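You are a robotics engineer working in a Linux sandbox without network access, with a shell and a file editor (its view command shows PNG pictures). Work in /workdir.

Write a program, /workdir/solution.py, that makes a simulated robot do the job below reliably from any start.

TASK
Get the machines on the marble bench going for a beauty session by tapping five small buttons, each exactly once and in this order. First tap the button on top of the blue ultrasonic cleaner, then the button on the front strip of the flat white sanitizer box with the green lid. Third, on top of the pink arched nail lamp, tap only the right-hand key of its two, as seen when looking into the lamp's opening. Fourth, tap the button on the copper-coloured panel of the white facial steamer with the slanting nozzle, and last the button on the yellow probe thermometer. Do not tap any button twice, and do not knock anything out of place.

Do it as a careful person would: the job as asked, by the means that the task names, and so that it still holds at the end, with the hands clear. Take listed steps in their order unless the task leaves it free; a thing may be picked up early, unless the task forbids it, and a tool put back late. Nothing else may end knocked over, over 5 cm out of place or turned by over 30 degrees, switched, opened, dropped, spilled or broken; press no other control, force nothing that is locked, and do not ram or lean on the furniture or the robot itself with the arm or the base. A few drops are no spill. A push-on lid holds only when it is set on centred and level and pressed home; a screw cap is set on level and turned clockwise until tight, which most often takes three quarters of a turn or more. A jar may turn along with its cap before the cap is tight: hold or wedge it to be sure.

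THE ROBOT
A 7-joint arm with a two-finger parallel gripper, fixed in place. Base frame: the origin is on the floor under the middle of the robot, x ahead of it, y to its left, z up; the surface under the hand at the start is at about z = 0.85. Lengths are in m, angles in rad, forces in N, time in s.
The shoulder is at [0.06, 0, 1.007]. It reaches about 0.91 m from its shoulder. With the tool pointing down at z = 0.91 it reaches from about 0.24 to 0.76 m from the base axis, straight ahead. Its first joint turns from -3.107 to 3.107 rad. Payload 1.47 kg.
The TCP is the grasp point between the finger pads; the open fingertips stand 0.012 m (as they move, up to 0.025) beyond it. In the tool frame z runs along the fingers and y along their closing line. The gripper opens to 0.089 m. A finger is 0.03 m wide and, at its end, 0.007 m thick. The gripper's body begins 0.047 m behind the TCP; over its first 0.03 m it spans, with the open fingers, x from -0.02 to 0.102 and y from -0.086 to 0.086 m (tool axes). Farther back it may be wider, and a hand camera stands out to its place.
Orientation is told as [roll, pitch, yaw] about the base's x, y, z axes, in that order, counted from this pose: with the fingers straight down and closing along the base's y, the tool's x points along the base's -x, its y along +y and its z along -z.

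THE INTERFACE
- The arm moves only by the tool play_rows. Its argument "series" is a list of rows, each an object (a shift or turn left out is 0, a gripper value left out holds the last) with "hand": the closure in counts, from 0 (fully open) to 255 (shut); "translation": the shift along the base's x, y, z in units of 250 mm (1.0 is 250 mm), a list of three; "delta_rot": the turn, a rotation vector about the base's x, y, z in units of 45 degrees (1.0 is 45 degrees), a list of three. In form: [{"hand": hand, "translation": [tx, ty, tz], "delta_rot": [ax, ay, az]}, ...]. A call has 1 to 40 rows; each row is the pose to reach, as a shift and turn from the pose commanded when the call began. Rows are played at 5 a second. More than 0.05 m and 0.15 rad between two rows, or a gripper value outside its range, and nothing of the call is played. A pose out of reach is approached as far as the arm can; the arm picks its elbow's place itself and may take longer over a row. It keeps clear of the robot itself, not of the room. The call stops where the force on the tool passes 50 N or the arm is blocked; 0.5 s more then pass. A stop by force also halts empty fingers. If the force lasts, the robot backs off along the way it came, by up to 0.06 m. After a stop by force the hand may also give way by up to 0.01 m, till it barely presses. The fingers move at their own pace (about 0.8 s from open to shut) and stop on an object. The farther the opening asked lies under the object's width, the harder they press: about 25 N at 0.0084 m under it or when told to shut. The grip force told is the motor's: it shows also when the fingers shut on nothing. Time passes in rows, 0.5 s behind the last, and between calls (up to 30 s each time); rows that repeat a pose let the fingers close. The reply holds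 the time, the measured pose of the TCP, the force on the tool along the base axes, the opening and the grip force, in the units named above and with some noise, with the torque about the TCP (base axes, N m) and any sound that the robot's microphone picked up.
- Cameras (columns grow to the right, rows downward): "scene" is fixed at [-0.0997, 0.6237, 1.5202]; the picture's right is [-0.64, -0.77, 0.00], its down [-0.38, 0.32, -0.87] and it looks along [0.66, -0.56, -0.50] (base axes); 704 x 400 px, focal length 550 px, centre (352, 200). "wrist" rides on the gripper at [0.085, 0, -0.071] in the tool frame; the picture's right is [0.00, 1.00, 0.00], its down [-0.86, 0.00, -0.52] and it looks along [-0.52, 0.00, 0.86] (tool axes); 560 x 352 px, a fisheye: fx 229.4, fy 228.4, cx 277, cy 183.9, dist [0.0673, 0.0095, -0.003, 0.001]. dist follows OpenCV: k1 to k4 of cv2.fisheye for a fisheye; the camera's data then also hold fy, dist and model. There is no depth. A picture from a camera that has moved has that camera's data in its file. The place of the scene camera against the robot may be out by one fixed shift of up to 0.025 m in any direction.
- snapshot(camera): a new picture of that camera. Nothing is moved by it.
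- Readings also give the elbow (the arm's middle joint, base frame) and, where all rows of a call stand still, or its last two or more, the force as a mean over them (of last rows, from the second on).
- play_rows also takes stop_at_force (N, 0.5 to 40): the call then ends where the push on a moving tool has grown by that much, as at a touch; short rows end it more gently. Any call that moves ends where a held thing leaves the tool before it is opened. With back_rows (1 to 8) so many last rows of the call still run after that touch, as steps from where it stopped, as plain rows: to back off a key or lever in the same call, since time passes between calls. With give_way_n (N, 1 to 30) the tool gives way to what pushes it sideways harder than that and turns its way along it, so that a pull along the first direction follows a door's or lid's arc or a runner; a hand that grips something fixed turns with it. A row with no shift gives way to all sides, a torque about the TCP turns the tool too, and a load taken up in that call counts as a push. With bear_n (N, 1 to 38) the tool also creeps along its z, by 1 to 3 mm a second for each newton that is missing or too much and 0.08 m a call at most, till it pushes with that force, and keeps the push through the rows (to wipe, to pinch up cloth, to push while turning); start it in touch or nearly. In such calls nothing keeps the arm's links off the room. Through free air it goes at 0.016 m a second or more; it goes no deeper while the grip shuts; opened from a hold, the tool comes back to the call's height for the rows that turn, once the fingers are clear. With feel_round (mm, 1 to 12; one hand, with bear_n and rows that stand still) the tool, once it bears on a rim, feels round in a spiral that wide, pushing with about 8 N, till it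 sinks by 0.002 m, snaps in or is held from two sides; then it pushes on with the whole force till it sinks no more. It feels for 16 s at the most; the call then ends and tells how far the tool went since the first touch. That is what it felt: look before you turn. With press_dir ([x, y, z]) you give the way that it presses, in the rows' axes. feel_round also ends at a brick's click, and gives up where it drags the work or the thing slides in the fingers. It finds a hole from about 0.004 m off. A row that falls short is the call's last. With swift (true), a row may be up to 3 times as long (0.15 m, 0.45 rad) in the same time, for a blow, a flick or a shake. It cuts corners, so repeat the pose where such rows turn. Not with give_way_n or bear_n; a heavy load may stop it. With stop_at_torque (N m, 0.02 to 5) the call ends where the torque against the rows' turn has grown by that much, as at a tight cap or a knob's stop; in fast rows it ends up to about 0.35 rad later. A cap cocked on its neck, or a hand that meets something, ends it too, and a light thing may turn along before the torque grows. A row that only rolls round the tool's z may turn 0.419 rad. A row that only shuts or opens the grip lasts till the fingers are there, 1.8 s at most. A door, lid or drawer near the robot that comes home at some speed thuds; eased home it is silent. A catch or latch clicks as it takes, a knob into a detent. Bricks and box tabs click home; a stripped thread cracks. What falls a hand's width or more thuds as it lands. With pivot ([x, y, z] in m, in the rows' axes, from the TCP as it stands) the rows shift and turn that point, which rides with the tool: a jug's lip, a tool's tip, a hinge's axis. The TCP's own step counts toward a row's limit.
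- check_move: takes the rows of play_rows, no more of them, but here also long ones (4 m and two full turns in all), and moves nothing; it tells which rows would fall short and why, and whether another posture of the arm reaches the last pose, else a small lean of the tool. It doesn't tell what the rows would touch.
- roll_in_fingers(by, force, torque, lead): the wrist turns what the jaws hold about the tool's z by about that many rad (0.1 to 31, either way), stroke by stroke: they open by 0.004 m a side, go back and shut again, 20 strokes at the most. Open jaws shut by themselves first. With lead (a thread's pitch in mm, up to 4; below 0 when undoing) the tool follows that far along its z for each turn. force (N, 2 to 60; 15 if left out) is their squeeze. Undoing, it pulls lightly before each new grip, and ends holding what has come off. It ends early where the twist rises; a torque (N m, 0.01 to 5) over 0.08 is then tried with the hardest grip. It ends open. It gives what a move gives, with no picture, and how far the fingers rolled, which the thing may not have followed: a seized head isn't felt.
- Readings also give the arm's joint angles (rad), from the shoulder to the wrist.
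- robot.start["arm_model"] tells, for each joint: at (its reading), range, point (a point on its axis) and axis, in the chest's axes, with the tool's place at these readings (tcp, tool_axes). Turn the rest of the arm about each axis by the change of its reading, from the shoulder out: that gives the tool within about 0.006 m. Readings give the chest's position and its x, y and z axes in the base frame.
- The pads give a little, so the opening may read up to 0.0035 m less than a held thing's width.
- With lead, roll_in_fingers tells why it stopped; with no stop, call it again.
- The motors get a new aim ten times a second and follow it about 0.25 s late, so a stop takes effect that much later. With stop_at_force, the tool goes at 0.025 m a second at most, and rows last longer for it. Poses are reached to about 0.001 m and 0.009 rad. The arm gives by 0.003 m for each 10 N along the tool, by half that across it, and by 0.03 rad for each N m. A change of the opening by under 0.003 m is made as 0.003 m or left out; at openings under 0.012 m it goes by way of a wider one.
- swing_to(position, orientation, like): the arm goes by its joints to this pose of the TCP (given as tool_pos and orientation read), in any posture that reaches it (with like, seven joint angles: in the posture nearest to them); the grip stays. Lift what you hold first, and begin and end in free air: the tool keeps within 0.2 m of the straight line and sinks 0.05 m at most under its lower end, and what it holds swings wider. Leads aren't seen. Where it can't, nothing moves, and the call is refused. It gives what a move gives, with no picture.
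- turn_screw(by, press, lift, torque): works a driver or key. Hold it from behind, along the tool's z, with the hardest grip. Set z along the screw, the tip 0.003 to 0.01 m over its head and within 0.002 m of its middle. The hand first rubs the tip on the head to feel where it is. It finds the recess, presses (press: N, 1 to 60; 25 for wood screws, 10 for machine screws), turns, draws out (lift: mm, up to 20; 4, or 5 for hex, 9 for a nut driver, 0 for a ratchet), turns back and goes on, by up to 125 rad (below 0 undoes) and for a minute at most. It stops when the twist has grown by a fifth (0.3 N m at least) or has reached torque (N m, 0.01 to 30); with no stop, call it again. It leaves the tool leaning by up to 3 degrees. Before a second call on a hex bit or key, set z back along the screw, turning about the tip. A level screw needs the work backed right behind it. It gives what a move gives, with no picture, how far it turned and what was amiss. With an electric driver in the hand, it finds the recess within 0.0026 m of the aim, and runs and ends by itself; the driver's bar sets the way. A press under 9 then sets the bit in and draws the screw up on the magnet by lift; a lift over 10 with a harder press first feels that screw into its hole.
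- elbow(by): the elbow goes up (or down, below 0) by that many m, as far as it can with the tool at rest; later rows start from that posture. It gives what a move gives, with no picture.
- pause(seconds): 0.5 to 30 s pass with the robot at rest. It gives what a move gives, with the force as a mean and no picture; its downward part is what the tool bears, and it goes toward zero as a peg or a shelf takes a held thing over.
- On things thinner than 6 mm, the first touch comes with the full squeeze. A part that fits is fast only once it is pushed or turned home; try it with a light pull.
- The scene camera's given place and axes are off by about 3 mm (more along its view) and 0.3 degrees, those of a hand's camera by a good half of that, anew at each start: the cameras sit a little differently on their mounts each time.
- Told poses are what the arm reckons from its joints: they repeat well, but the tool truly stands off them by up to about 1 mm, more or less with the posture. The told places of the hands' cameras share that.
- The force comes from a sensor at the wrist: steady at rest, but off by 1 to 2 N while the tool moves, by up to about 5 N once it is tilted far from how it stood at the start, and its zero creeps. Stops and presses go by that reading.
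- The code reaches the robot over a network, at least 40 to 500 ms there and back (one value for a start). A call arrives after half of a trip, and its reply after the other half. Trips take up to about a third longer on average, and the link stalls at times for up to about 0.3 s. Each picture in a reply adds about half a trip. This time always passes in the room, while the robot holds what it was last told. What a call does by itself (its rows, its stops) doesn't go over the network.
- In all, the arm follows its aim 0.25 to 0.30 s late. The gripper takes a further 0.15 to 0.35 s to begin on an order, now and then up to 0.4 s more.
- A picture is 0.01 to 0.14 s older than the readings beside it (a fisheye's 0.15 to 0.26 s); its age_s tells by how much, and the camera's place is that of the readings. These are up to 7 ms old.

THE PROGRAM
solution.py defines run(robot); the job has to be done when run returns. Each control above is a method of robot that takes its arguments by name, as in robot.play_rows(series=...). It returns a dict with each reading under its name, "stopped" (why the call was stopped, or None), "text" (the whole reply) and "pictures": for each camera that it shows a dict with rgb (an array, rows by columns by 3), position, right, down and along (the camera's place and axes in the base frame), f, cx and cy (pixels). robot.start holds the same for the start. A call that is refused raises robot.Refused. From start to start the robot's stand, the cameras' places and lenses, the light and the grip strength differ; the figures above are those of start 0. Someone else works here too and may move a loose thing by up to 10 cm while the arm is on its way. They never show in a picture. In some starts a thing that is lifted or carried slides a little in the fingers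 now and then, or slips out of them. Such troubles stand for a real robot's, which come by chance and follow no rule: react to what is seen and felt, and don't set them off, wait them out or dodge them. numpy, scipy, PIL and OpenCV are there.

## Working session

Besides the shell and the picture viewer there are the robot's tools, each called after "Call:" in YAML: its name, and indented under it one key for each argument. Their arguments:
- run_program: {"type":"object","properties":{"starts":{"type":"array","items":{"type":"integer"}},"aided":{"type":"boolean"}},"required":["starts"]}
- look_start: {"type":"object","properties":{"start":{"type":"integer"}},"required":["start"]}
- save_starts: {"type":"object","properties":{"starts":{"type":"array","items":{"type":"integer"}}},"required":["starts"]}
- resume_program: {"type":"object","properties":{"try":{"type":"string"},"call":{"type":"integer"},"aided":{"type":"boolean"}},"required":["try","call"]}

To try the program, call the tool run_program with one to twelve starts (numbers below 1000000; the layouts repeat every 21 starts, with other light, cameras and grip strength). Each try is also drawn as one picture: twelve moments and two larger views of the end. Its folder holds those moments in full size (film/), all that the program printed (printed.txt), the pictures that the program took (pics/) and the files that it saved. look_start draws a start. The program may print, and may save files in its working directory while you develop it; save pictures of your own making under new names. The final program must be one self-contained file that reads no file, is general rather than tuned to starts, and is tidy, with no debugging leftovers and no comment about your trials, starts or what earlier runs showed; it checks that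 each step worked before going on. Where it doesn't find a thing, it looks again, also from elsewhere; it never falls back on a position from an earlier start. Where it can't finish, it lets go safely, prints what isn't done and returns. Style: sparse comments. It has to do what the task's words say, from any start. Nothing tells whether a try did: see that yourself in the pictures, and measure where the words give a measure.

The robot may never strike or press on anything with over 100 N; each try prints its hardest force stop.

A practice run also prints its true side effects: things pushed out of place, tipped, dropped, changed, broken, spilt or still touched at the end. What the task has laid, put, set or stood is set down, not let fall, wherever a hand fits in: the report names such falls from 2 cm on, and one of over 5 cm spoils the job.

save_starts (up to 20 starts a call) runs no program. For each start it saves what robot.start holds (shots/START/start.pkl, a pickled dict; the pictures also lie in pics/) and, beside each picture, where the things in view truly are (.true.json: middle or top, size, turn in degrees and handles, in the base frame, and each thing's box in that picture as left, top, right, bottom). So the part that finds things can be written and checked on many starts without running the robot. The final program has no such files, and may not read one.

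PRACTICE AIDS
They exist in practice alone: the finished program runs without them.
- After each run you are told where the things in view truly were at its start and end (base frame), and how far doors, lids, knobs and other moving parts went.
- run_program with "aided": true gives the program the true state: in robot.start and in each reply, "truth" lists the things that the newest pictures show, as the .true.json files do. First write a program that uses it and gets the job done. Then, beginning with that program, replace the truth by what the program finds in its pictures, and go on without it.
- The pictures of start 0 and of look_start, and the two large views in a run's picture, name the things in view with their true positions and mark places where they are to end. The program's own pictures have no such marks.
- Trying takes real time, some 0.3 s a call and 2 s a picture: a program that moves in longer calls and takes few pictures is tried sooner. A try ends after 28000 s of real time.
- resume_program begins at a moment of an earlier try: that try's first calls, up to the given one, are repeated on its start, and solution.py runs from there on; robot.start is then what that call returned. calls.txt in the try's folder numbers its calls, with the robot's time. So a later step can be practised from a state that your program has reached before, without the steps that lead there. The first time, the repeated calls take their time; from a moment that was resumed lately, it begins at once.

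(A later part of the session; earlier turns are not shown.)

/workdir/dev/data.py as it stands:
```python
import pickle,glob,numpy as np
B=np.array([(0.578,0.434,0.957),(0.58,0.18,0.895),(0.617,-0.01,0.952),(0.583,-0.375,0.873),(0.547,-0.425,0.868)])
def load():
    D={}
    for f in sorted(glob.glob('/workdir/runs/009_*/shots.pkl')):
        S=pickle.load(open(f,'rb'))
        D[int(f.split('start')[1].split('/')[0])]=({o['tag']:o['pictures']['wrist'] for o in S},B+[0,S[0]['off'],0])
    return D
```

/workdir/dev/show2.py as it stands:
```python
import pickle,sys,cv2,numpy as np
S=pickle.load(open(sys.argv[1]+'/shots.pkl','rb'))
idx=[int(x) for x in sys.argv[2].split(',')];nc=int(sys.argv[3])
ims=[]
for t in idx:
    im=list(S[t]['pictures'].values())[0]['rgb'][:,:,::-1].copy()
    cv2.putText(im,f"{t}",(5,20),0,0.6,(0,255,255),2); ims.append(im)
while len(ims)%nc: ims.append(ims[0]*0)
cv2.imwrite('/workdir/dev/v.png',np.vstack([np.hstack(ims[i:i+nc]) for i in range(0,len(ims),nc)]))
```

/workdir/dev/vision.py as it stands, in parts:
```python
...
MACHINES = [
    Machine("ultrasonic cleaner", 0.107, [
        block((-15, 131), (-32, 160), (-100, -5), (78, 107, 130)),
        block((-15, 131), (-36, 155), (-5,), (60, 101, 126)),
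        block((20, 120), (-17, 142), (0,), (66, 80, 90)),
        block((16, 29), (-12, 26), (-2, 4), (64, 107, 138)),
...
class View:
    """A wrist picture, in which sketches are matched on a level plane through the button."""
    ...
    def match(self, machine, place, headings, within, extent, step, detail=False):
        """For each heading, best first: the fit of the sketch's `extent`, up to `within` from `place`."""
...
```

Call:
run_program:
  starts: [105,106,107]
  aided: true

```text
start 105: the program ran to its end; ended at 233 s after 116 calls; force stops 0; side effects: uv box was pushed out of place; bath thermometer was pushed out of place; picture: runs/013_start105/film.png
truly, at the start (base frame, m): ultrasonic cleaner start button middle [0.578, 0.484, 0.955], slid to -0.0 (shut 0.0, open 0.003); ultraviolet sanitizer start button middle [0.58, 0.23, 0.893], slid to -0.0 (shut 0.0, open 0.003); nail lamp long cure button middle [0.617, 0.04, 0.95], slid to -0.0 (shut 0.0, open 0.003); facial steamer power button middle [0.585, -0.325, 0.873], slid to -0.0 (shut 0.0, open 0.003); rinse cup middle [0.472, -0.055, 0.893], turned -90.0 degrees; wax warmer dial middle [0.553, -0.124, 0.886], turned to 0.0 degrees (shut 0.0, open 180.0); nail lamp short cure button middle [0.617, 0.08, 0.95], slid to -0.0 (shut 0.0, open 0.003); wax warmer middle [0.645, -0.15, 0.899], turned -90.0 degrees; nail lamp middle [0.65, 0.06, 0.898], turned -90.0 degrees
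truly, at the end (base frame, m): ultrasonic cleaner start button middle [0.626, 0.484, 0.955], slid to -0.0 (shut 0.0, open 0.003); ultraviolet sanitizer start button middle [0.644, 0.224, 0.893], slid to -0.0 (shut 0.0, open 0.003); nail lamp long cure button middle [0.639, 0.037, 0.95], slid to -0.0 (shut 0.0, open 0.003); bath thermometer power button middle [0.467, -0.371, 0.866], slid to -0.0 (shut 0.0, open 0.003); bath thermometer middle [0.467, -0.434, 0.856], turned -90.0 degrees; facial steamer middle [0.693, -0.34, 0.958], turned -97.0 degrees; scent diffuser power button middle [0.589, -0.472, 0.866], slid to -0.0 (shut 0.0, open 0.003); diffuser cover middle [0.652, -0.475, 0.934], turned -90.0 degrees; wax warmer dial middle [0.553, -0.124, 0.886], turned to 0.0 degrees (shut 0.0, open 180.0); wax warmer middle [0.645, -0.15, 0.899], turned -90.0 degrees; scent diffuser middle [0.65, -0.475, 0.888], turned -90.0 degrees; vitamin tablet middle [0.497, -0.57, 0.866], turned -90.0 degrees; rinse cup middle [0.472, -0.055, 0.893], turned -90.0 degrees; vitamin tablet middle [0.476, -0.579, 0.866], turned -90.0 degrees; pill dispenser lid middle [0.498, -0.6, 0.887], turned to -0.0 degrees (shut 0.0, open 105.0); pill tray middle [0.497, -0.6, 0.867], turned to -0.0 degrees (shut 0.0, open 360.0)
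truly, parts that move: ultrasonic cleaner start button slides from 0 (shut) to 3 (open) mm: -0 at the start, -0 to 2.9 on the way, -0 at the end; ultraviolet sanitizer start button slides from 0 (shut) to 3 (open) mm: -0 at the start, -0 to 1.9 on the way, -0 at the end; nail lamp long cure button slides from 0 (shut) to 3 (open) mm: -0 at the start, -0 to 2.2 on the way, -0 at the end; facial steamer power button slides from 0 (shut) to 3 (open) mm: -0 at the start, -0 to 1.7 on the way, -0 at the end; wax warmer dial turns from 0 (shut) to 180 (open) degrees: 0 at the start, 0 to 0 on the way, 0 at the end; nail lamp short cure button slides from 0 (shut) to 3 (open) mm: -0 at the start, -0 to -0 on the way, -0 at the end; bath thermometer power button slides from 0 (shut) to 3 (open) mm: -0 at the start, -0 to 2.2 on the way, -0 at the end; scent diffuser power button slides from 0 (shut) to 3 (open) mm: -0 at the start, -0 to -0 on the way, -0 at the end
mode 1
SHOVED ultrasonic cleaner
ultrasonic cleaner guess 0.68[0.58   0.4829 0.957 ]0 whole 0.66[0.626  0.4849 0.957 ]6 first 0.98[0.6266 0.4855 0.957 ]6ultrasonic cleaner guess 0.98[0.6266 0.4855 0.957 ]6 whole 0.61[0.6271 0.4865 0.957 ]6 first 0.98[0.6271 0.4865 0.957 ]6 second 0.97[0.6265 0.4853 0.957 ]6 1.3
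  -4.6:-0.7  -1.8:-0.8  0.2:-0.8  1.4:0.7  3.3:2.0  again 0.98[0.6265 0.4865 0.957 ]6 -0.32 0.69
Tapped the ultrasonic cleaner (clicks heard: 1, seen running: yes).
SHOVED sanitizer box
sanitizer box guess 0.59[0.582  0.2289 0.895 ]0 whole 0.69[0.6435 0.2249 0.895 ]0 first 0.92[0.6441 0.2237 0.895 ]0sanitizer box guess 0.92[0.6441 0.2237 0.895 ]0 whole 0.72[0.6441 0.2252 0.895 ]0 first 0.92[0.6453 0.224  0.895 ]0 second 0.91[0.6447 0.2234 0.895 ]0 0.8
  -4.0:0.5  -2.2:0.3  -0.3:0.6  1.0:1.7  2.7:2.7  again 0.91[0.6453 0.224  0.895 ]0 -0.72 0.07
Tapped the sanitizer box (clicks heard: 1, seen running: yes).
SHOVED nail lamp
nail lamp guess 0.61[0.6185 0.0397 0.952 ]0 whole 0.51[0.64   0.0397 0.952 ]0 first 0.92[0.6406 0.0373 0.952 ]0 second 0.87[0.6412 0.0373 0.952 ]0 0.6
  -3.8:0.8  -2.0:0.7  0.2:0.9  1.3:1.5  3.0:2.2  again 0.93[0.6406 0.0367 0.952 ]0 -0.59 0.36
Tapped the nail lamp (clicks heard: 1, seen running: yes).
SHOVED facial steamer
facial steamer guess 0.81[ 0.584  -0.3273  0.873 ]3 whole 0.77[ 0.6145 -0.3313  0.873 ]-3 first 0.90[ 0.6163 -0.3313  0.873 ]-3facial steamer guess 0.90[ 0.6163 -0.3313  0.873 ]-3 whole 0.79[ 0.6153 -0.3313  0.873 ]-6 first 0.90[ 0.6165 -0.3319  0.873 ]-6 second 0.91[ 0.6153 -0.3313  0.873 ]-6 1.3
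  -4.1:0.2  -1.7:0.1  -0.0:0.9  1.9:2.1  again 0.90[ 0.6171 -0.3319  0.873 ]-6 -0.26 0.75
Tapped the facial steamer (clicks heard: 1, seen running: yes).
SHOVED thermometer
thermometer guess 0.82[ 0.55   -0.3783  0.868 ]0 whole 0.80[ 0.4695 -0.3743  0.868 ]0 first 0.96[ 0.4695 -0.3737  0.868 ]0thermometer guess 0.96[ 0.4695 -0.3737  0.868 ]0 whole 0.84[ 0.4695 -0.3737  0.868 ]0 first 0.97[ 0.4689 -0.3731  0.868 ]0 second 0.98[ 0.4683 -0.3731  0.868 ]0 0.6
  -4.1:-0.2  -2.1:-0.4  -0.4:-0.3  1.1:0.7  3.1:2.1  again 0.97[ 0.4683 -0.3731  0.868 ]0 -0.01 -0.20
Tapped the thermometer (clicks heard: 1, seen running: yes).

start 106: the program ran to its end; ended at 275 s after 138 calls; force stops 0; side effects: bath thermometer was pushed out of place; uv box was pushed out of place; picture: runs/013_start106/film.png
truly, at the start (base frame, m): ultrasonic cleaner start button middle [0.578, 0.384, 0.955], slid to -0.0 (shut 0.0, open 0.003); ultraviolet sanitizer start button middle [0.58, 0.13, 0.893], slid to -0.0 (shut 0.0, open 0.003); nail lamp long cure button middle [0.617, -0.06, 0.95], slid to -0.0 (shut 0.0, open 0.003); facial steamer power button middle [0.585, -0.425, 0.873], slid to -0.0 (shut 0.0, open 0.003); bath thermometer power button middle [0.547, -0.475, 0.866], slid to -0.0 (shut 0.0, open 0.003); toothbrush middle [0.437, 0.106, 0.858], turned -90.0 degrees; comb middle [0.477, 0.105, 0.852], turned -90.0 degrees; powder brush middle [0.522, 0.106, 0.862], turned -90.0 degrees; bangle middle [0.462, 0.25, 0.854], turned 0.0 degrees; nail lamp short cure button middle [0.617, -0.02, 0.95], slid to -0.0 (shut 0.0, open 0.003); rinse cup middle [0.472, -0.155, 0.893], turned -90.0 degrees; finger ring middle [0.497, 0.328, 0.857], turned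 -90.0 degrees; trinket dish middle [0.477, 0.35, 0.857], turned -90.0 degrees; ultraviolet sanitizer lid middle [0.651, 0.201, 0.909], turned to -0.0 degrees (shut 0.0, open 105.0); finger ring middle [0.457, 0.372, 0.857], turned -90.0 degrees
truly, at the end (base frame, m): ultrasonic cleaner start button middle [0.626, 0.384, 0.955], slid to -0.0 (shut 0.0, open 0.003); ultraviolet sanitizer start button middle [0.643, 0.124, 0.893], slid to -0.0 (shut 0.0, open 0.003); nail lamp long cure button middle [0.64, -0.062, 0.95], slid to -0.0 (shut 0.0, open 0.003); bath thermometer power button middle [0.466, -0.473, 0.866], slid to -0.0 (shut 0.0, open 0.003); bath thermometer middle [0.466, -0.535, 0.856], turned -89.0 degrees; scent diffuser power button middle [0.589, -0.572, 0.866], slid to -0.0 (shut 0.0, open 0.003); facial steamer middle [0.693, -0.439, 0.958], turned -97.0 degrees; diffuser cover middle [0.652, -0.575, 0.934], turned -90.0 degrees; wax warmer dial middle [0.553, -0.224, 0.886], turned to 0.0 degrees (shut 0.0, open 180.0); wax warmer middle [0.645, -0.25, 0.899], turned -90.0 degrees; scent diffuser middle [0.65, -0.575, 0.888], turned -90.0 degrees; vitamin tablet middle [0.497, -0.67, 0.866], turned -90.0 degrees; vitamin tablet middle [0.476, -0.679, 0.866], turned -90.0 degrees; rinse cup middle [0.472, -0.155, 0.893], turned -90.0 degrees; pill dispenser lid middle [0.498, -0.7, 0.887], turned to -0.0 degrees (shut 0.0, open 105.0); pill tray middle [0.497, -0.7, 0.867], turned to -0.0 degrees (shut 0.0, open 360.0)
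truly, parts that move: ultrasonic cleaner start button slides from 0 (shut) to 3 (open) mm: -0 at the start, -0 to 1.7 on the way, -0 at the end; ultraviolet sanitizer start button slides from 0 (shut) to 3 (open) mm: -0 at the start, -0 to 2.1 on the way, -0 at the end; nail lamp long cure button slides from 0 (shut) to 3 (open) mm: -0 at the start, -0 to 2.8 on the way, -0 at the end; facial steamer power button slides from 0 (shut) to 3 (open) mm: -0 at the start, -0 to 2.1 on the way, -0 at the end; bath thermometer power button slides from 0 (shut) to 3 (open) mm: -0 at the start, -0 to 3 on the way, -0 at the end; nail lamp short cure button slides from 0 (shut) to 3 (open) mm: -0 at the start, -0 to -0 on the way, -0 at the end; ultraviolet sanitizer lid turns from 0 (shut) to 105 (open) degrees: -0 at the start, -0 to -0 on the way, -0 at the end; wax warmer dial turns from 0 (shut) to 180 (open) degrees: 0 at the start, 0 to 0 on the way, 0 at the end
 0.99[0.626  0.3837 0.957 ]6 -0.29 0.76
Tapped the ultrasonic cleaner (clicks heard: 1, seen running: yes).
sanitizer box guess 0.58[0.578  0.1282 0.895 ]0 whole 0.74[0.5795 0.1297 0.895 ]0 first 0.93[0.5801 0.1291 0.895 ]0SHOVED sanitizer box
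 second -0.00[0.5771 0.1375 0.895 ]0 8.9
sanitizer box guess 0.93[0.5801 0.1291 0.895 ]0 whole 0.68[0.6441 0.1241 0.895 ]0 first 0.91[0.6447 0.1223 0.895 ]0sanitizer box guess 0.91[0.6447 0.1223 0.895 ]0 whole 0.73[0.6432 0.1238 0.895 ]0 first 0.91[0.6438 0.1226 0.895 ]0 second 0.91[0.6432 0.1238 0.895 ]0 1.3
  -4.5:0.4  -2.5:0.3  -0.2:0.0  0.9:1.3  2.7:2.4  again 0.91[0.6438 0.1226 0.895 ]0 -0.65 0.11
Tapped the sanitizer box (clicks heard: 1, seen running: yes).
nail lamp guess 0.56[ 0.615 -0.059  0.952]0 whole 0.59[ 0.618 -0.06   0.952]0 first 0.92[ 0.6174 -0.0606  0.952 ]0SHOVED nail lamp
 second 0.78[ 0.6174 -0.0756  0.952 ]0 15.0
nail lamp guess 0.92[ 0.6174 -0.0606  0.952 ]0 whole 0.48[ 0.6404 -0.0636  0.952 ]3 first 0.89[ 0.6398 -0.063   0.952 ]3 second 0.89[ 0.6392 -0.0606  0.952 ]3 2.5
  -4.8:0.2  -3.0:0.3  -0.8:0.1  0.5:1.2  1.7:2.5  3.3:4.2  again 0.93[ 0.6398 -0.0618  0.952 ]3 -0.63 0.26
Tapped the nail lamp (clicks heard: 1, seen running: yes).
facial steamer guess 0.75[ 0.5775 -0.4255  0.873 ]0 whole 0.80[ 0.579  -0.4255  0.873 ]0 first 0.91[ 0.5802 -0.4261  0.873 ]0SHOVED facial steamer
 second 0.37[ 0.5952 -0.4303  0.873 ]0 15.6
facial steamer guess 0.91[ 0.5802 -0.4261  0.873 ]0 whole 0.79[ 0.6107 -0.4301  0.873 ]-3 first 0.89[ 0.6119 -0.4295  0.873 ]-3facial steamer guess 0.89[ 0.6119 -0.4295  0.873 ]-3 whole 0.79[ 0.6109 -0.4295  0.873 ]-6 first 0.89[ 0.6115 -0.4295  0.873 ]-6 second 0.90[ 0.6127 -0.4289  0.873 ]-6 1.3
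  -3.3:0.2  -1.7:0.0  0.7:0.2  2.4:1.1  3.9:2.4  again 0.91[ 0.6139 -0.4295  0.873 ]-6 -0.24 0.76
Tapped the facial steamer (clicks heard: 1, seen running: yes).
thermometer guess 0.79[ 0.5435 -0.4785  0.868 ]0 whole 0.87[ 0.546 -0.476  0.868]0 first 0.97[ 0.5454 -0.476   0.868 ]0SHOVED thermometer
 second 0.03[ 0.5604 -0.491   0.868 ]0 21.2
thermometer guess 0.97[ 0.5454 -0.476   0.868 ]0 whole 0.81[ 0.4639 -0.4745  0.868 ]0 first 0.97[ 0.4633 -0.4739  0.868 ]0thermometer guess 0.97[ 0.4633 -0.4739  0.868 ]0 whole 0.83[ 0.4648 -0.4739  0.868 ]0 first 0.97[ 0.4642 -0.4739  0.868 ]0 second 0.98[ 0.4654 -0.4733  0.868 ]0 1.3
  -3.9:-0.1  -2.1:0.0  -0.1:-0.1  2.0:1.4  3.4:2.6  again 0.97[ 0.4636 -0.4739  0.868 ]0 -0.01 -0.20
Tapped the thermometer (clicks heard: 1, seen running: yes).

start 107: the program ran to its end; ended at 357 s after 196 calls; force stops 0; side effects: bath thermometer was pushed out of place; uv box was pushed out of place; picture: runs/013_start107/film.png
truly, at the start (base frame, m): ultrasonic cleaner start button middle [0.578, 0.434, 0.955], slid to -0.0 (shut 0.0, open 0.003); ultraviolet sanitizer start button middle [0.58, 0.18, 0.893], slid to -0.0 (shut 0.0, open 0.003); nail lamp long cure button middle [0.617, -0.01, 0.95], slid to -0.0 (shut 0.0, open 0.003); facial steamer power button middle [0.585, -0.375, 0.873], slid to -0.0 (shut 0.0, open 0.003); bath thermometer power button middle [0.547, -0.425, 0.866], slid to -0.0 (shut 0.0, open 0.003); nail lamp short cure button middle [0.617, 0.03, 0.95], slid to -0.0 (shut 0.0, open 0.003); powder brush middle [0.522, 0.156, 0.862], turned -90.0 degrees; toothbrush middle [0.437, 0.156, 0.858], turned -90.0 degrees; rinse cup middle [0.472, -0.105, 0.893], turned -90.0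 degrees; comb middle [0.477, 0.155, 0.852], turned -90.0 degrees; nail lamp middle [0.65, 0.01, 0.898], turned -90.0 degrees; gel nail stand middle [0.627, 0.01, 0.865], turned 0.0 degrees; ultraviolet sanitizer lid middle [0.651, 0.251, 0.909], turned to -0.0 degrees (shut 0.0, open 105.0); wax warmer dial middle [0.553, -0.174, 0.886], turned to 0.0 degrees (shut 0.0, open 180.0); bangle middle [0.462, 0.3, 0.854], turned 0.0 degrees; ultraviolet sanitizer middle [0.64, 0.25, 0.876], turned -90.0 degrees
truly, at the end (base frame, m): ultrasonic cleaner start button middle [0.627, 0.433, 0.955], slid to -0.0 (shut 0.0, open 0.003); ultraviolet sanitizer start button middle [0.643, 0.174, 0.893], slid to -0.0 (shut 0.0, open 0.003); nail lamp long cure button middle [0.641, -0.012, 0.95], slid to -0.0 (shut 0.0, open 0.003); facial steamer power button middle [0.619, -0.379, 0.873], slid to -0.0 (shut 0.0, open 0.003); bath thermometer power button middle [0.468, -0.422, 0.866], slid to -0.0 (shut 0.0, open 0.003); bath thermometer middle [0.468, -0.484, 0.856], turned -90.0 degrees; scent diffuser power button middle [0.589, -0.522, 0.866], slid to -0.0 (shut 0.0, open 0.003); facial steamer middle [0.694, -0.389, 0.958], turned -98.0 degrees; diffuser cover middle [0.652, -0.525, 0.934], turned -90.0 degrees; wax warmer dial middle [0.553, -0.174, 0.886], turned to 0.0 degrees (shut 0.0, open 180.0); wax warmer middle [0.645, -0.2, 0.899], turned -90.0 degrees; scent diffuser middle [0.65, -0.525, 0.888], turned -90.0 degrees; vitamin tablet middle [0.497, -0.62, 0.866], turned -90.0 degrees; rinse cup middle [0.472, -0.105, 0.893], turned -90.0 degrees; vitamin tablet middle [0.476, -0.629, 0.866], turned -90.0 degrees; pill dispenser lid middle [0.498, -0.65, 0.887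], turned to -0.0 degrees (shut 0.0, open 105.0)
truly, parts that move: ultrasonic cleaner start button slides from 0 (shut) to 3 (open) mm: -0 at the start, -0 to -0 on the way, -0 at the end; ultraviolet sanitizer start button slides from 0 (shut) to 3 (open) mm: -0 at the start, -0 to 3 on the way, -0 at the end; nail lamp long cure button slides from 0 (shut) to 3 (open) mm: -0 at the start, -0 to -0 on the way, -0 at the end; facial steamer power button slides from 0 (shut) to 3 (open) mm: -0 at the start, -0 to 1.7 on the way, -0 at the end; bath thermometer power button slides from 0 (shut) to 3 (open) mm: -0 at the start, -0 to 2.1 on the way, -0 at the end; nail lamp short cure button slides from 0 (shut) to 3 (open) mm: -0 at the start, -0 to -0 on the way, -0 at the end; ultraviolet sanitizer lid turns from 0 (shut) to 105 (open) degrees: -0 at the start, -0 to -0 on the way, -0 at the end; wax warmer dial turns from 0 (shut) to 180 (open) degrees: 0 at the start, 0 to 0 on the way, 0 at the end
6[0.5984 0.1973 0.895 ]0 -0.88 0.02
sanitizer box guess 0.91[0.5786 0.1775 0.895 ]0 whole 0.69[0.6401 0.1725 0.895 ]0 first 0.91[0.6407 0.1719 0.895 ]0sanitizer box guess 0.91[0.6407 0.1719 0.895 ]0 whole 0.72[0.6422 0.1719 0.895 ]0 first 0.90[0.6416 0.1719 0.895 ]0 second 0.90[0.6422 0.1719 0.895 ]0 0.6
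  -4.1:0.2  -2.2:-0.1  0.0:-0.1  1.8:0.4  3.5:1.8  5.0:2.9  again 0.91[0.641  0.1719 0.895 ]0 -0.81 0.12
Tapped the sanitizer box (clicks heard: 1, seen running: yes).
nail lamp guess 0.52[ 0.616  -0.0118  0.952 ]0 whole 0.64[ 0.6145 -0.0103  0.952 ]0 first 0.92[ 0.6151 -0.0109  0.952 ]0 second 0.87[ 0.6157 -0.0115  0.952 ]0 0.8
SHOVED nail lamp
  -4.2:-0.1  -2.1:-0.1  0.1:-0.2  2.1:-0.1  3.9:-0.2  6.1:-0.1  6.7:1.9  6.8:5.1  6.8:8.1  6.8:10.9  again 0.82[ 0.6355 -0.0139  0.952 ]0 -0.89 -0.41
Tapped the nail lamp (clicks heard: 0, seen running: yes).
facial steamer guess 0.79[ 0.578  -0.3738  0.873 ]3 whole 0.80[ 0.578  -0.3738  0.873 ]0 first 0.92[ 0.5792 -0.3744  0.873 ]0 second 0.92[ 0.5792 -0.3756  0.873 ]0 1.2
SHOVED facial steamer
  -3.9:-0.2  -2.4:-0.1  -0.4:0.2  2.1:-0.1  4.5:-0.1  5.8:0.1  8.7:0.0  10.0:-0.2  11.7:0.0  14.1:-0.1  16.2:0.0  17.8:0.0  again 0.47[ 0.599  -0.3756  0.873 ]0 -0.42 -0.18
facial steamer guess 0.92[ 0.5792 -0.3756  0.873 ]0 whole 0.77[ 0.6082 -0.3781  0.873 ]-6 first 0.91[ 0.6094 -0.3787  0.873 ]-6facial steamer guess 0.91[ 0.6094 -0.3787  0.873 ]-6 whole 0.76[ 0.6094 -0.3777  0.873 ]-6 first 0.91[ 0.6112 -0.3789  0.873 ]-6 second 0.91[ 0.6106 -0.3783  0.873 ]-6 0.8
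  -3.6:-0.1  -1.3:-0.2  0.0:0.0  2.4:0.0  4.4:1.1  6.5:1.4  again 0.92[ 0.613  -0.3783  0.873 ]-6 -0.37 0.86
Tapped the facial steamer (clicks heard: 1, seen running: yes).
thermometer guess 0.78[ 0.545  -0.4253  0.868 ]0 whole 0.86[ 0.545  -0.4253  0.868 ]0 first 0.98[ 0.545  -0.4253  0.868 ]0 second 0.98[ 0.5444 -0.4253  0.868 ]0 0.6
SHOVED thermometer
  -3.6:-0.1  -1.8:-0.1  -0.2:-0.1  1.9:0.1  3.7:-0.1  6.0:-0.1  7.6:0.1  9.9:0.0  12.1:0.0  13.8:0.0  16.0:0.1  17.9:-0.1  again 0.05[ 0.5642 -0.4451  0.868 ]0 -0.02 0.03
thermometer guess 0.98[ 0.5444 -0.4253  0.868 ]0 whole 0.82[ 0.4669 -0.4228  0.868 ]0 first 0.98[ 0.4663 -0.4222  0.868 ]0thermometer guess 0.98[ 0.4663 -0.4222  0.868 ]0 whole 0.85[ 0.4663 -0.4222  0.868 ]0 first 0.98[ 0.4663 -0.4222  0.868 ]0 second 0.98[ 0.4651 -0.4222  0.868 ]0 1.2
  -3.9:0.1  -1.8:0.0  0.4:-0.1  2.3:1.1  3.8:1.9  again 0.98[ 0.4651 -0.4216  0.868 ]0 -0.02 -0.23
Tapped the thermometer (clicks heard: 1, seen running: yes).
```

```bash
cd /workdir && cp dev/sol_v2.py solution.py; head -8 runs/013_start107/printed.txt | cut -c1-300; head -4 runs/013_start106/printed.txt | cut -c1-300; python - <<'E'
import pickle
S=pickle.load(open('runs/013_start106/shots.pkl','rb'))
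for i,o in enumerate(S): print(i,[round(x,3) for x in o['pictures']['wrist']['position']],end='; ')
E
python dev/show2.py runs/013_start106 13,14,15,16 2
```

```text
mode 0
ultrasonic cleaner guess 0.66[0.577  0.4313 0.957 ]0 whole 0.67[0.577  0.4328 0.957 ]0 first 0.98[0.5764 0.4328 0.957 ]0 second 0.95[0.5776 0.4328 0.957 ]0 1.2
SHOVED ultrasonic cleaner
  -3.5:0.1  -1.6:0.1  0.2:0.1  2.1:0.0  4.4:0.2  6.4:-0.1  8.4:0.0  10.3:-0.1  12.2:-0.1  14.1:-0.1  16.4:0.0  18.2:0.0  again 0.80[0.5938 0.4466 0.957 ]0 -0.38 -0.01
Tapped the ultrasonic cleaner (clicks heard: 0, seen running: yes).
sanitizer box guess 0.58[0.578  0.1793 0.895 ]0 whole 0.76[0.578  0.1793 0.895 ]0 first 0.91[0.5786 0.1787 0.895 ]0 second 0.91[0.5786 0.1775 0.895 ]0 1.2
SHOVED sanitizer box
  -3.2:-0.2  -1.8:-0.3  0.0:-0.3  2.1:-0.2  3.9:-0.1  5.9:0.0  8.1:-0.1  10.1:-0.1  11.7:0.0  14.0:-0.1  16.0:-0.4  17.9:-0.2  again -0.06[0.5984 0.1973 0.895 ]0 -0.88 0.02
mode -1
ultrasonic cleaner guess 0.71[0.5775 0.3827 0.957 ]0 whole 0.68[0.5785 0.3852 0.957 ]0 first 0.98[0.5785 0.384  0.957 ]0SHOVED ultrasonic cleaner
 second 0.68[0.5935 0.399  0.957 ]0 21.2
ultrasonic cleaner guess 0.98[0.5785 0.384  0.957 ]0 whole 0.70[0.627  0.3845 0.957 ]6 first 0.98[0.6276 0.3839 0.957 ]6ultrasonic cleaner guess 0.98[0.6276 0.3839 0.957 ]6 whole 0.68[0.6266 0.3849 0.957 ]6 first 0.98[0.626  0.3837 0.957 ]6 second 0.97[0.6254 0.3843 0.957 ]6 0.8
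0 [np.float64(0.312), np.float64(-0.25), np.float64(1.228)]; 1 [np.float64(0.342), np.float64(-0.026), np.float64(1.229)]; 2 [np.float64(0.381), np.float64(0.198), np.float64(1.227)]; 3 [np.float64(0.525), np.float64(0.297), np.float64(1.144)]; 4 [np.float64(0.575), np.float64(0.299), np.float64(1.089)]; 5 [np.float64(0.526), np.float64(0.3), np.float64(1.143)]; 6 [np.float64(0.585), np.float64(0.286), np.float64(1.121)]; 7 [np.float64(0.633), np.float64(0.292), np.float64(1.068)]; 8 [np.float64(0.582), np.float64(0.287), np.float64(1.122)]; 9 [np.float64(0.522), np.float64(0.043), np.float64(1.116)]; 10 [np.float64(0.574), np.float64(0.045), np.float64(1.028)]; 11 [np.float64(0.524), np.float64(0.044), np.float64(1.116)]; 12 [np.float64(0.589), np.float64(0.037), np.float64(1.115)]; 13 [np.float64(0.638), np.float64(0.038), np.float64(1.029)]; 14 [np.float64(0.588), np.float64(0.039), np.float64(1.116)]; 15 [np.float64(0.529), np.float64(-0.108), np.float64(1.138)]; 16 [np.float64(0.574), np.float64(-0.133), np.float64(1.085)]; 17 [np.float64(0.531), np.float64(-0.109), np.float64(1.138)]; 18 [np.float64(0.6), np.float64(-0.139), np.float64(1.084)]; 19 [np.float64(0.555), np.float64(-0.113), np.float64(1.139)]; 20 [np.float64(0.405), np.float64(-0.376), np.float64(1.091)]; 21 [np.float64(0.438), np.float64(-0.426), np.float64(1.016)]; 22 [np.float64(0.407), np.float64(-0.376), np.float64(1.092)]; 23 [np.float64(0.443), np.float64(-0.37), np.float64(1.092)]; 24 [np.float64(0.469), np.float64(-0.414), np.float64(1.016)]; 25 [np.float64(0.446), np.float64(-0.361), np.float64(1.092)]; 26 [np.float64(0.442), np.float64(-0.416), np.float64(1.116)]; 27 [np.float64(0.46), np.float64(-0.476), np.float64(1.001)]; 28 [np.float64(0.443), np.float64(-0.413), np.float64(1.116)]; 29 [np.float64(0.377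), np.float64(-0.424), np.float64(1.116)]; 30 [np.float64(0.378), np.float64(-0.474), np.float64(1.001)]; 31 [np.float64(0.379), np.float64(-0.423), np.float64(1.118)]; 
```

View /workdir/dev/v.png

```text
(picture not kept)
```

```bash
cd /workdir && cat > dev/t3.py <<'E'
import sys,time;sys.path.insert(0,'/workdir/dev')
from data import *
from vision import *
np.set_printoptions(precision=2,suppress=True,linewidth=200)
D=load()
OFF={103:0,104:0,105:.05,106:-.05,107:0,108:.05,109:-.05,110:0,111:.05}
for s,off in OFF.items():
    S=pickle.load(open(f'runs/012_start{s}/shots.pkl','rb'))
    D[s]=({f'{i}{k}':S[3+3*i+j]['pictures']['wrist'] for i in range(5) for j,k in enumerate('abd')},B+[0,off,0])
for i,m in enumerate(MACHINES):
  V=[(View(p[f'{i}a']),View(p[f'{i}b']),b[i]) for s,(p,b) in D.items()]
  for det,step in ((False,.0006),(True,.0006),(True,.0008)):
    T=[];F=[];E=[]
    for a,n,b in V:
        f=lambda v,pl,w:v.match(m,pl,[0],w,extent=0.016,step=step,detail=det)[0]
        g,h=f(a,b,.006),f(n,b,.015);T.append((g.score,h.score));E.append([*(h.place-b)[:2]*1e3,np.linalg.norm(g.place-h.place)*1e3])
        F.append(max(f(v,b+[dx,dy,0],.008).score for v in (a,n) for dx in(-.02,0,.02) for dy in (-.02,0,.02) if dx or dy))
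    print(m.name,det,step,'true',np.min(T,0),np.mean(T,0),'false',round(max(F),2),'err',np.mean(E,0),np.abs(E).max(0))
m=MACHINES[2]
S=pickle.load(open(f'runs/013_start106/shots.pkl','rb'))
L=[(View(S[k]['pictures']['wrist']),np.array([.64,-.062,.952])) for k in (17,19)]+[(View(p['2a']),b[2]) for s,(p,b) in D.items()]
print([tuple(round(v.match(m,b+[0,dy,0],range(-9,10,3),.008,extent=.09,step=.0015,detail=True)[0].score,2) for dy in (0,.04,-.04)) for v,b in L])
E
python dev/t3.py
```

```text
ultrasonic cleaner False 0.0006 true [0.97 0.94] [0.98 0.96] false 0.8 err [ 0.51 -0.11  0.89] [3.  3.6 1.7]
ultrasonic cleaner True 0.0006 true [0.8  0.68] [0.84 0.78] false 0.25 err [0.26 0.03 1.07] [2.4  3.6  2.16]
ultrasonic cleaner True 0.0008 true [0.83 0.74] [0.87 0.82] false 0.31 err [0.19 0.08 1.11] [2.4  4.   2.26]
sanitizer box False 0.0006 true [0.91 0.9 ] [0.93 0.91] false 0.72 err [ 0.14 -1.09  0.85] [2.4 3.  1.8]
sanitizer box True 0.0006 true [0.74 0.72] [0.77 0.74] false 0.53 err [ 0.2  -1.31  1.06] [3.  3.  2.4]
sanitizer box True 0.0008 true [0.78 0.73] [0.81 0.76] false 0.53 err [ 0.27 -1.49  1.17] [2.4 3.2 2.4]
nail lamp False 0.0006 true [0.9  0.86] [0.93 0.89] false 0.82 err [ 0.11 -0.63  0.83] [3.  2.4 1.9]
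nail lamp True 0.0006 true [0.66 0.56] [0.71 0.62] false 0.49 err [0.2  0.2  0.95] [3.   3.   2.47]
nail lamp True 0.0008 true [0.64 0.57] [0.71 0.64] false 0.51 err [0.   0.27 1.06] [3.2  3.2  1.79]
facial steamer False 0.0006 true [0.89 0.9 ] [0.91 0.91] false 0.76 err [-0.8  -0.46  0.84] [4.2 2.4 1.9]
facial steamer True 0.0006 true [0.7  0.67] [0.74 0.75] false 0.32 err [-0.94 -0.34  1.13] [4.2  2.4  2.68]
facial steamer True 0.0008 true [0.75 0.71] [0.78 0.77] false 0.4 err [-0.91 -0.3   1.14] [4.   2.4  3.58]
thermometer False 0.0006 true [0.96 0.98] [0.97 0.98] false 0.84 err [-0.17 -0.43  1.11] [3.  2.4 1.9]
thermometer True 0.0006 true [0.76 0.86] [0.82 0.88] false 0.55 err [-0.17 -0.46  1.02] [3.   2.4  2.16]
thermometer True 0.0008 true [0.83 0.89] [0.86 0.91] false 0.57 err [-0.08 -0.34  1.08] [2.4  2.4  1.79]
[(0.5, 0.21, 0.17), (0.55, 0.24, 0.18), (0.57, 0.25, 0.17), (0.59, 0.24, 0.21), (0.58, 0.27, 0.17), (0.63, 0.3, 0.23), (0.63, 0.24, 0.21), (0.58, 0.27, 0.22), (0.57, 0.28, 0.2), (0.59, 0.26, 0.18), (0.63, 0.25, 0.18), (0.7, 0.33, 0.2), (0.65, 0.34, 0.22), (0.69, 0.3, 0.23), (0.68, 0.28, 0.25), (0.67, 0.28, 0.22), (0.68, 0.3, 0.21), (0.61, 0.27, 0.2), (0.65, 0.26, 0.22), (0.7, 0.32, 0.22), (0.64, 0.27, 0.23), (0.67, 0.28, 0.23), (0.68, 0.3, 0.23)]
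```

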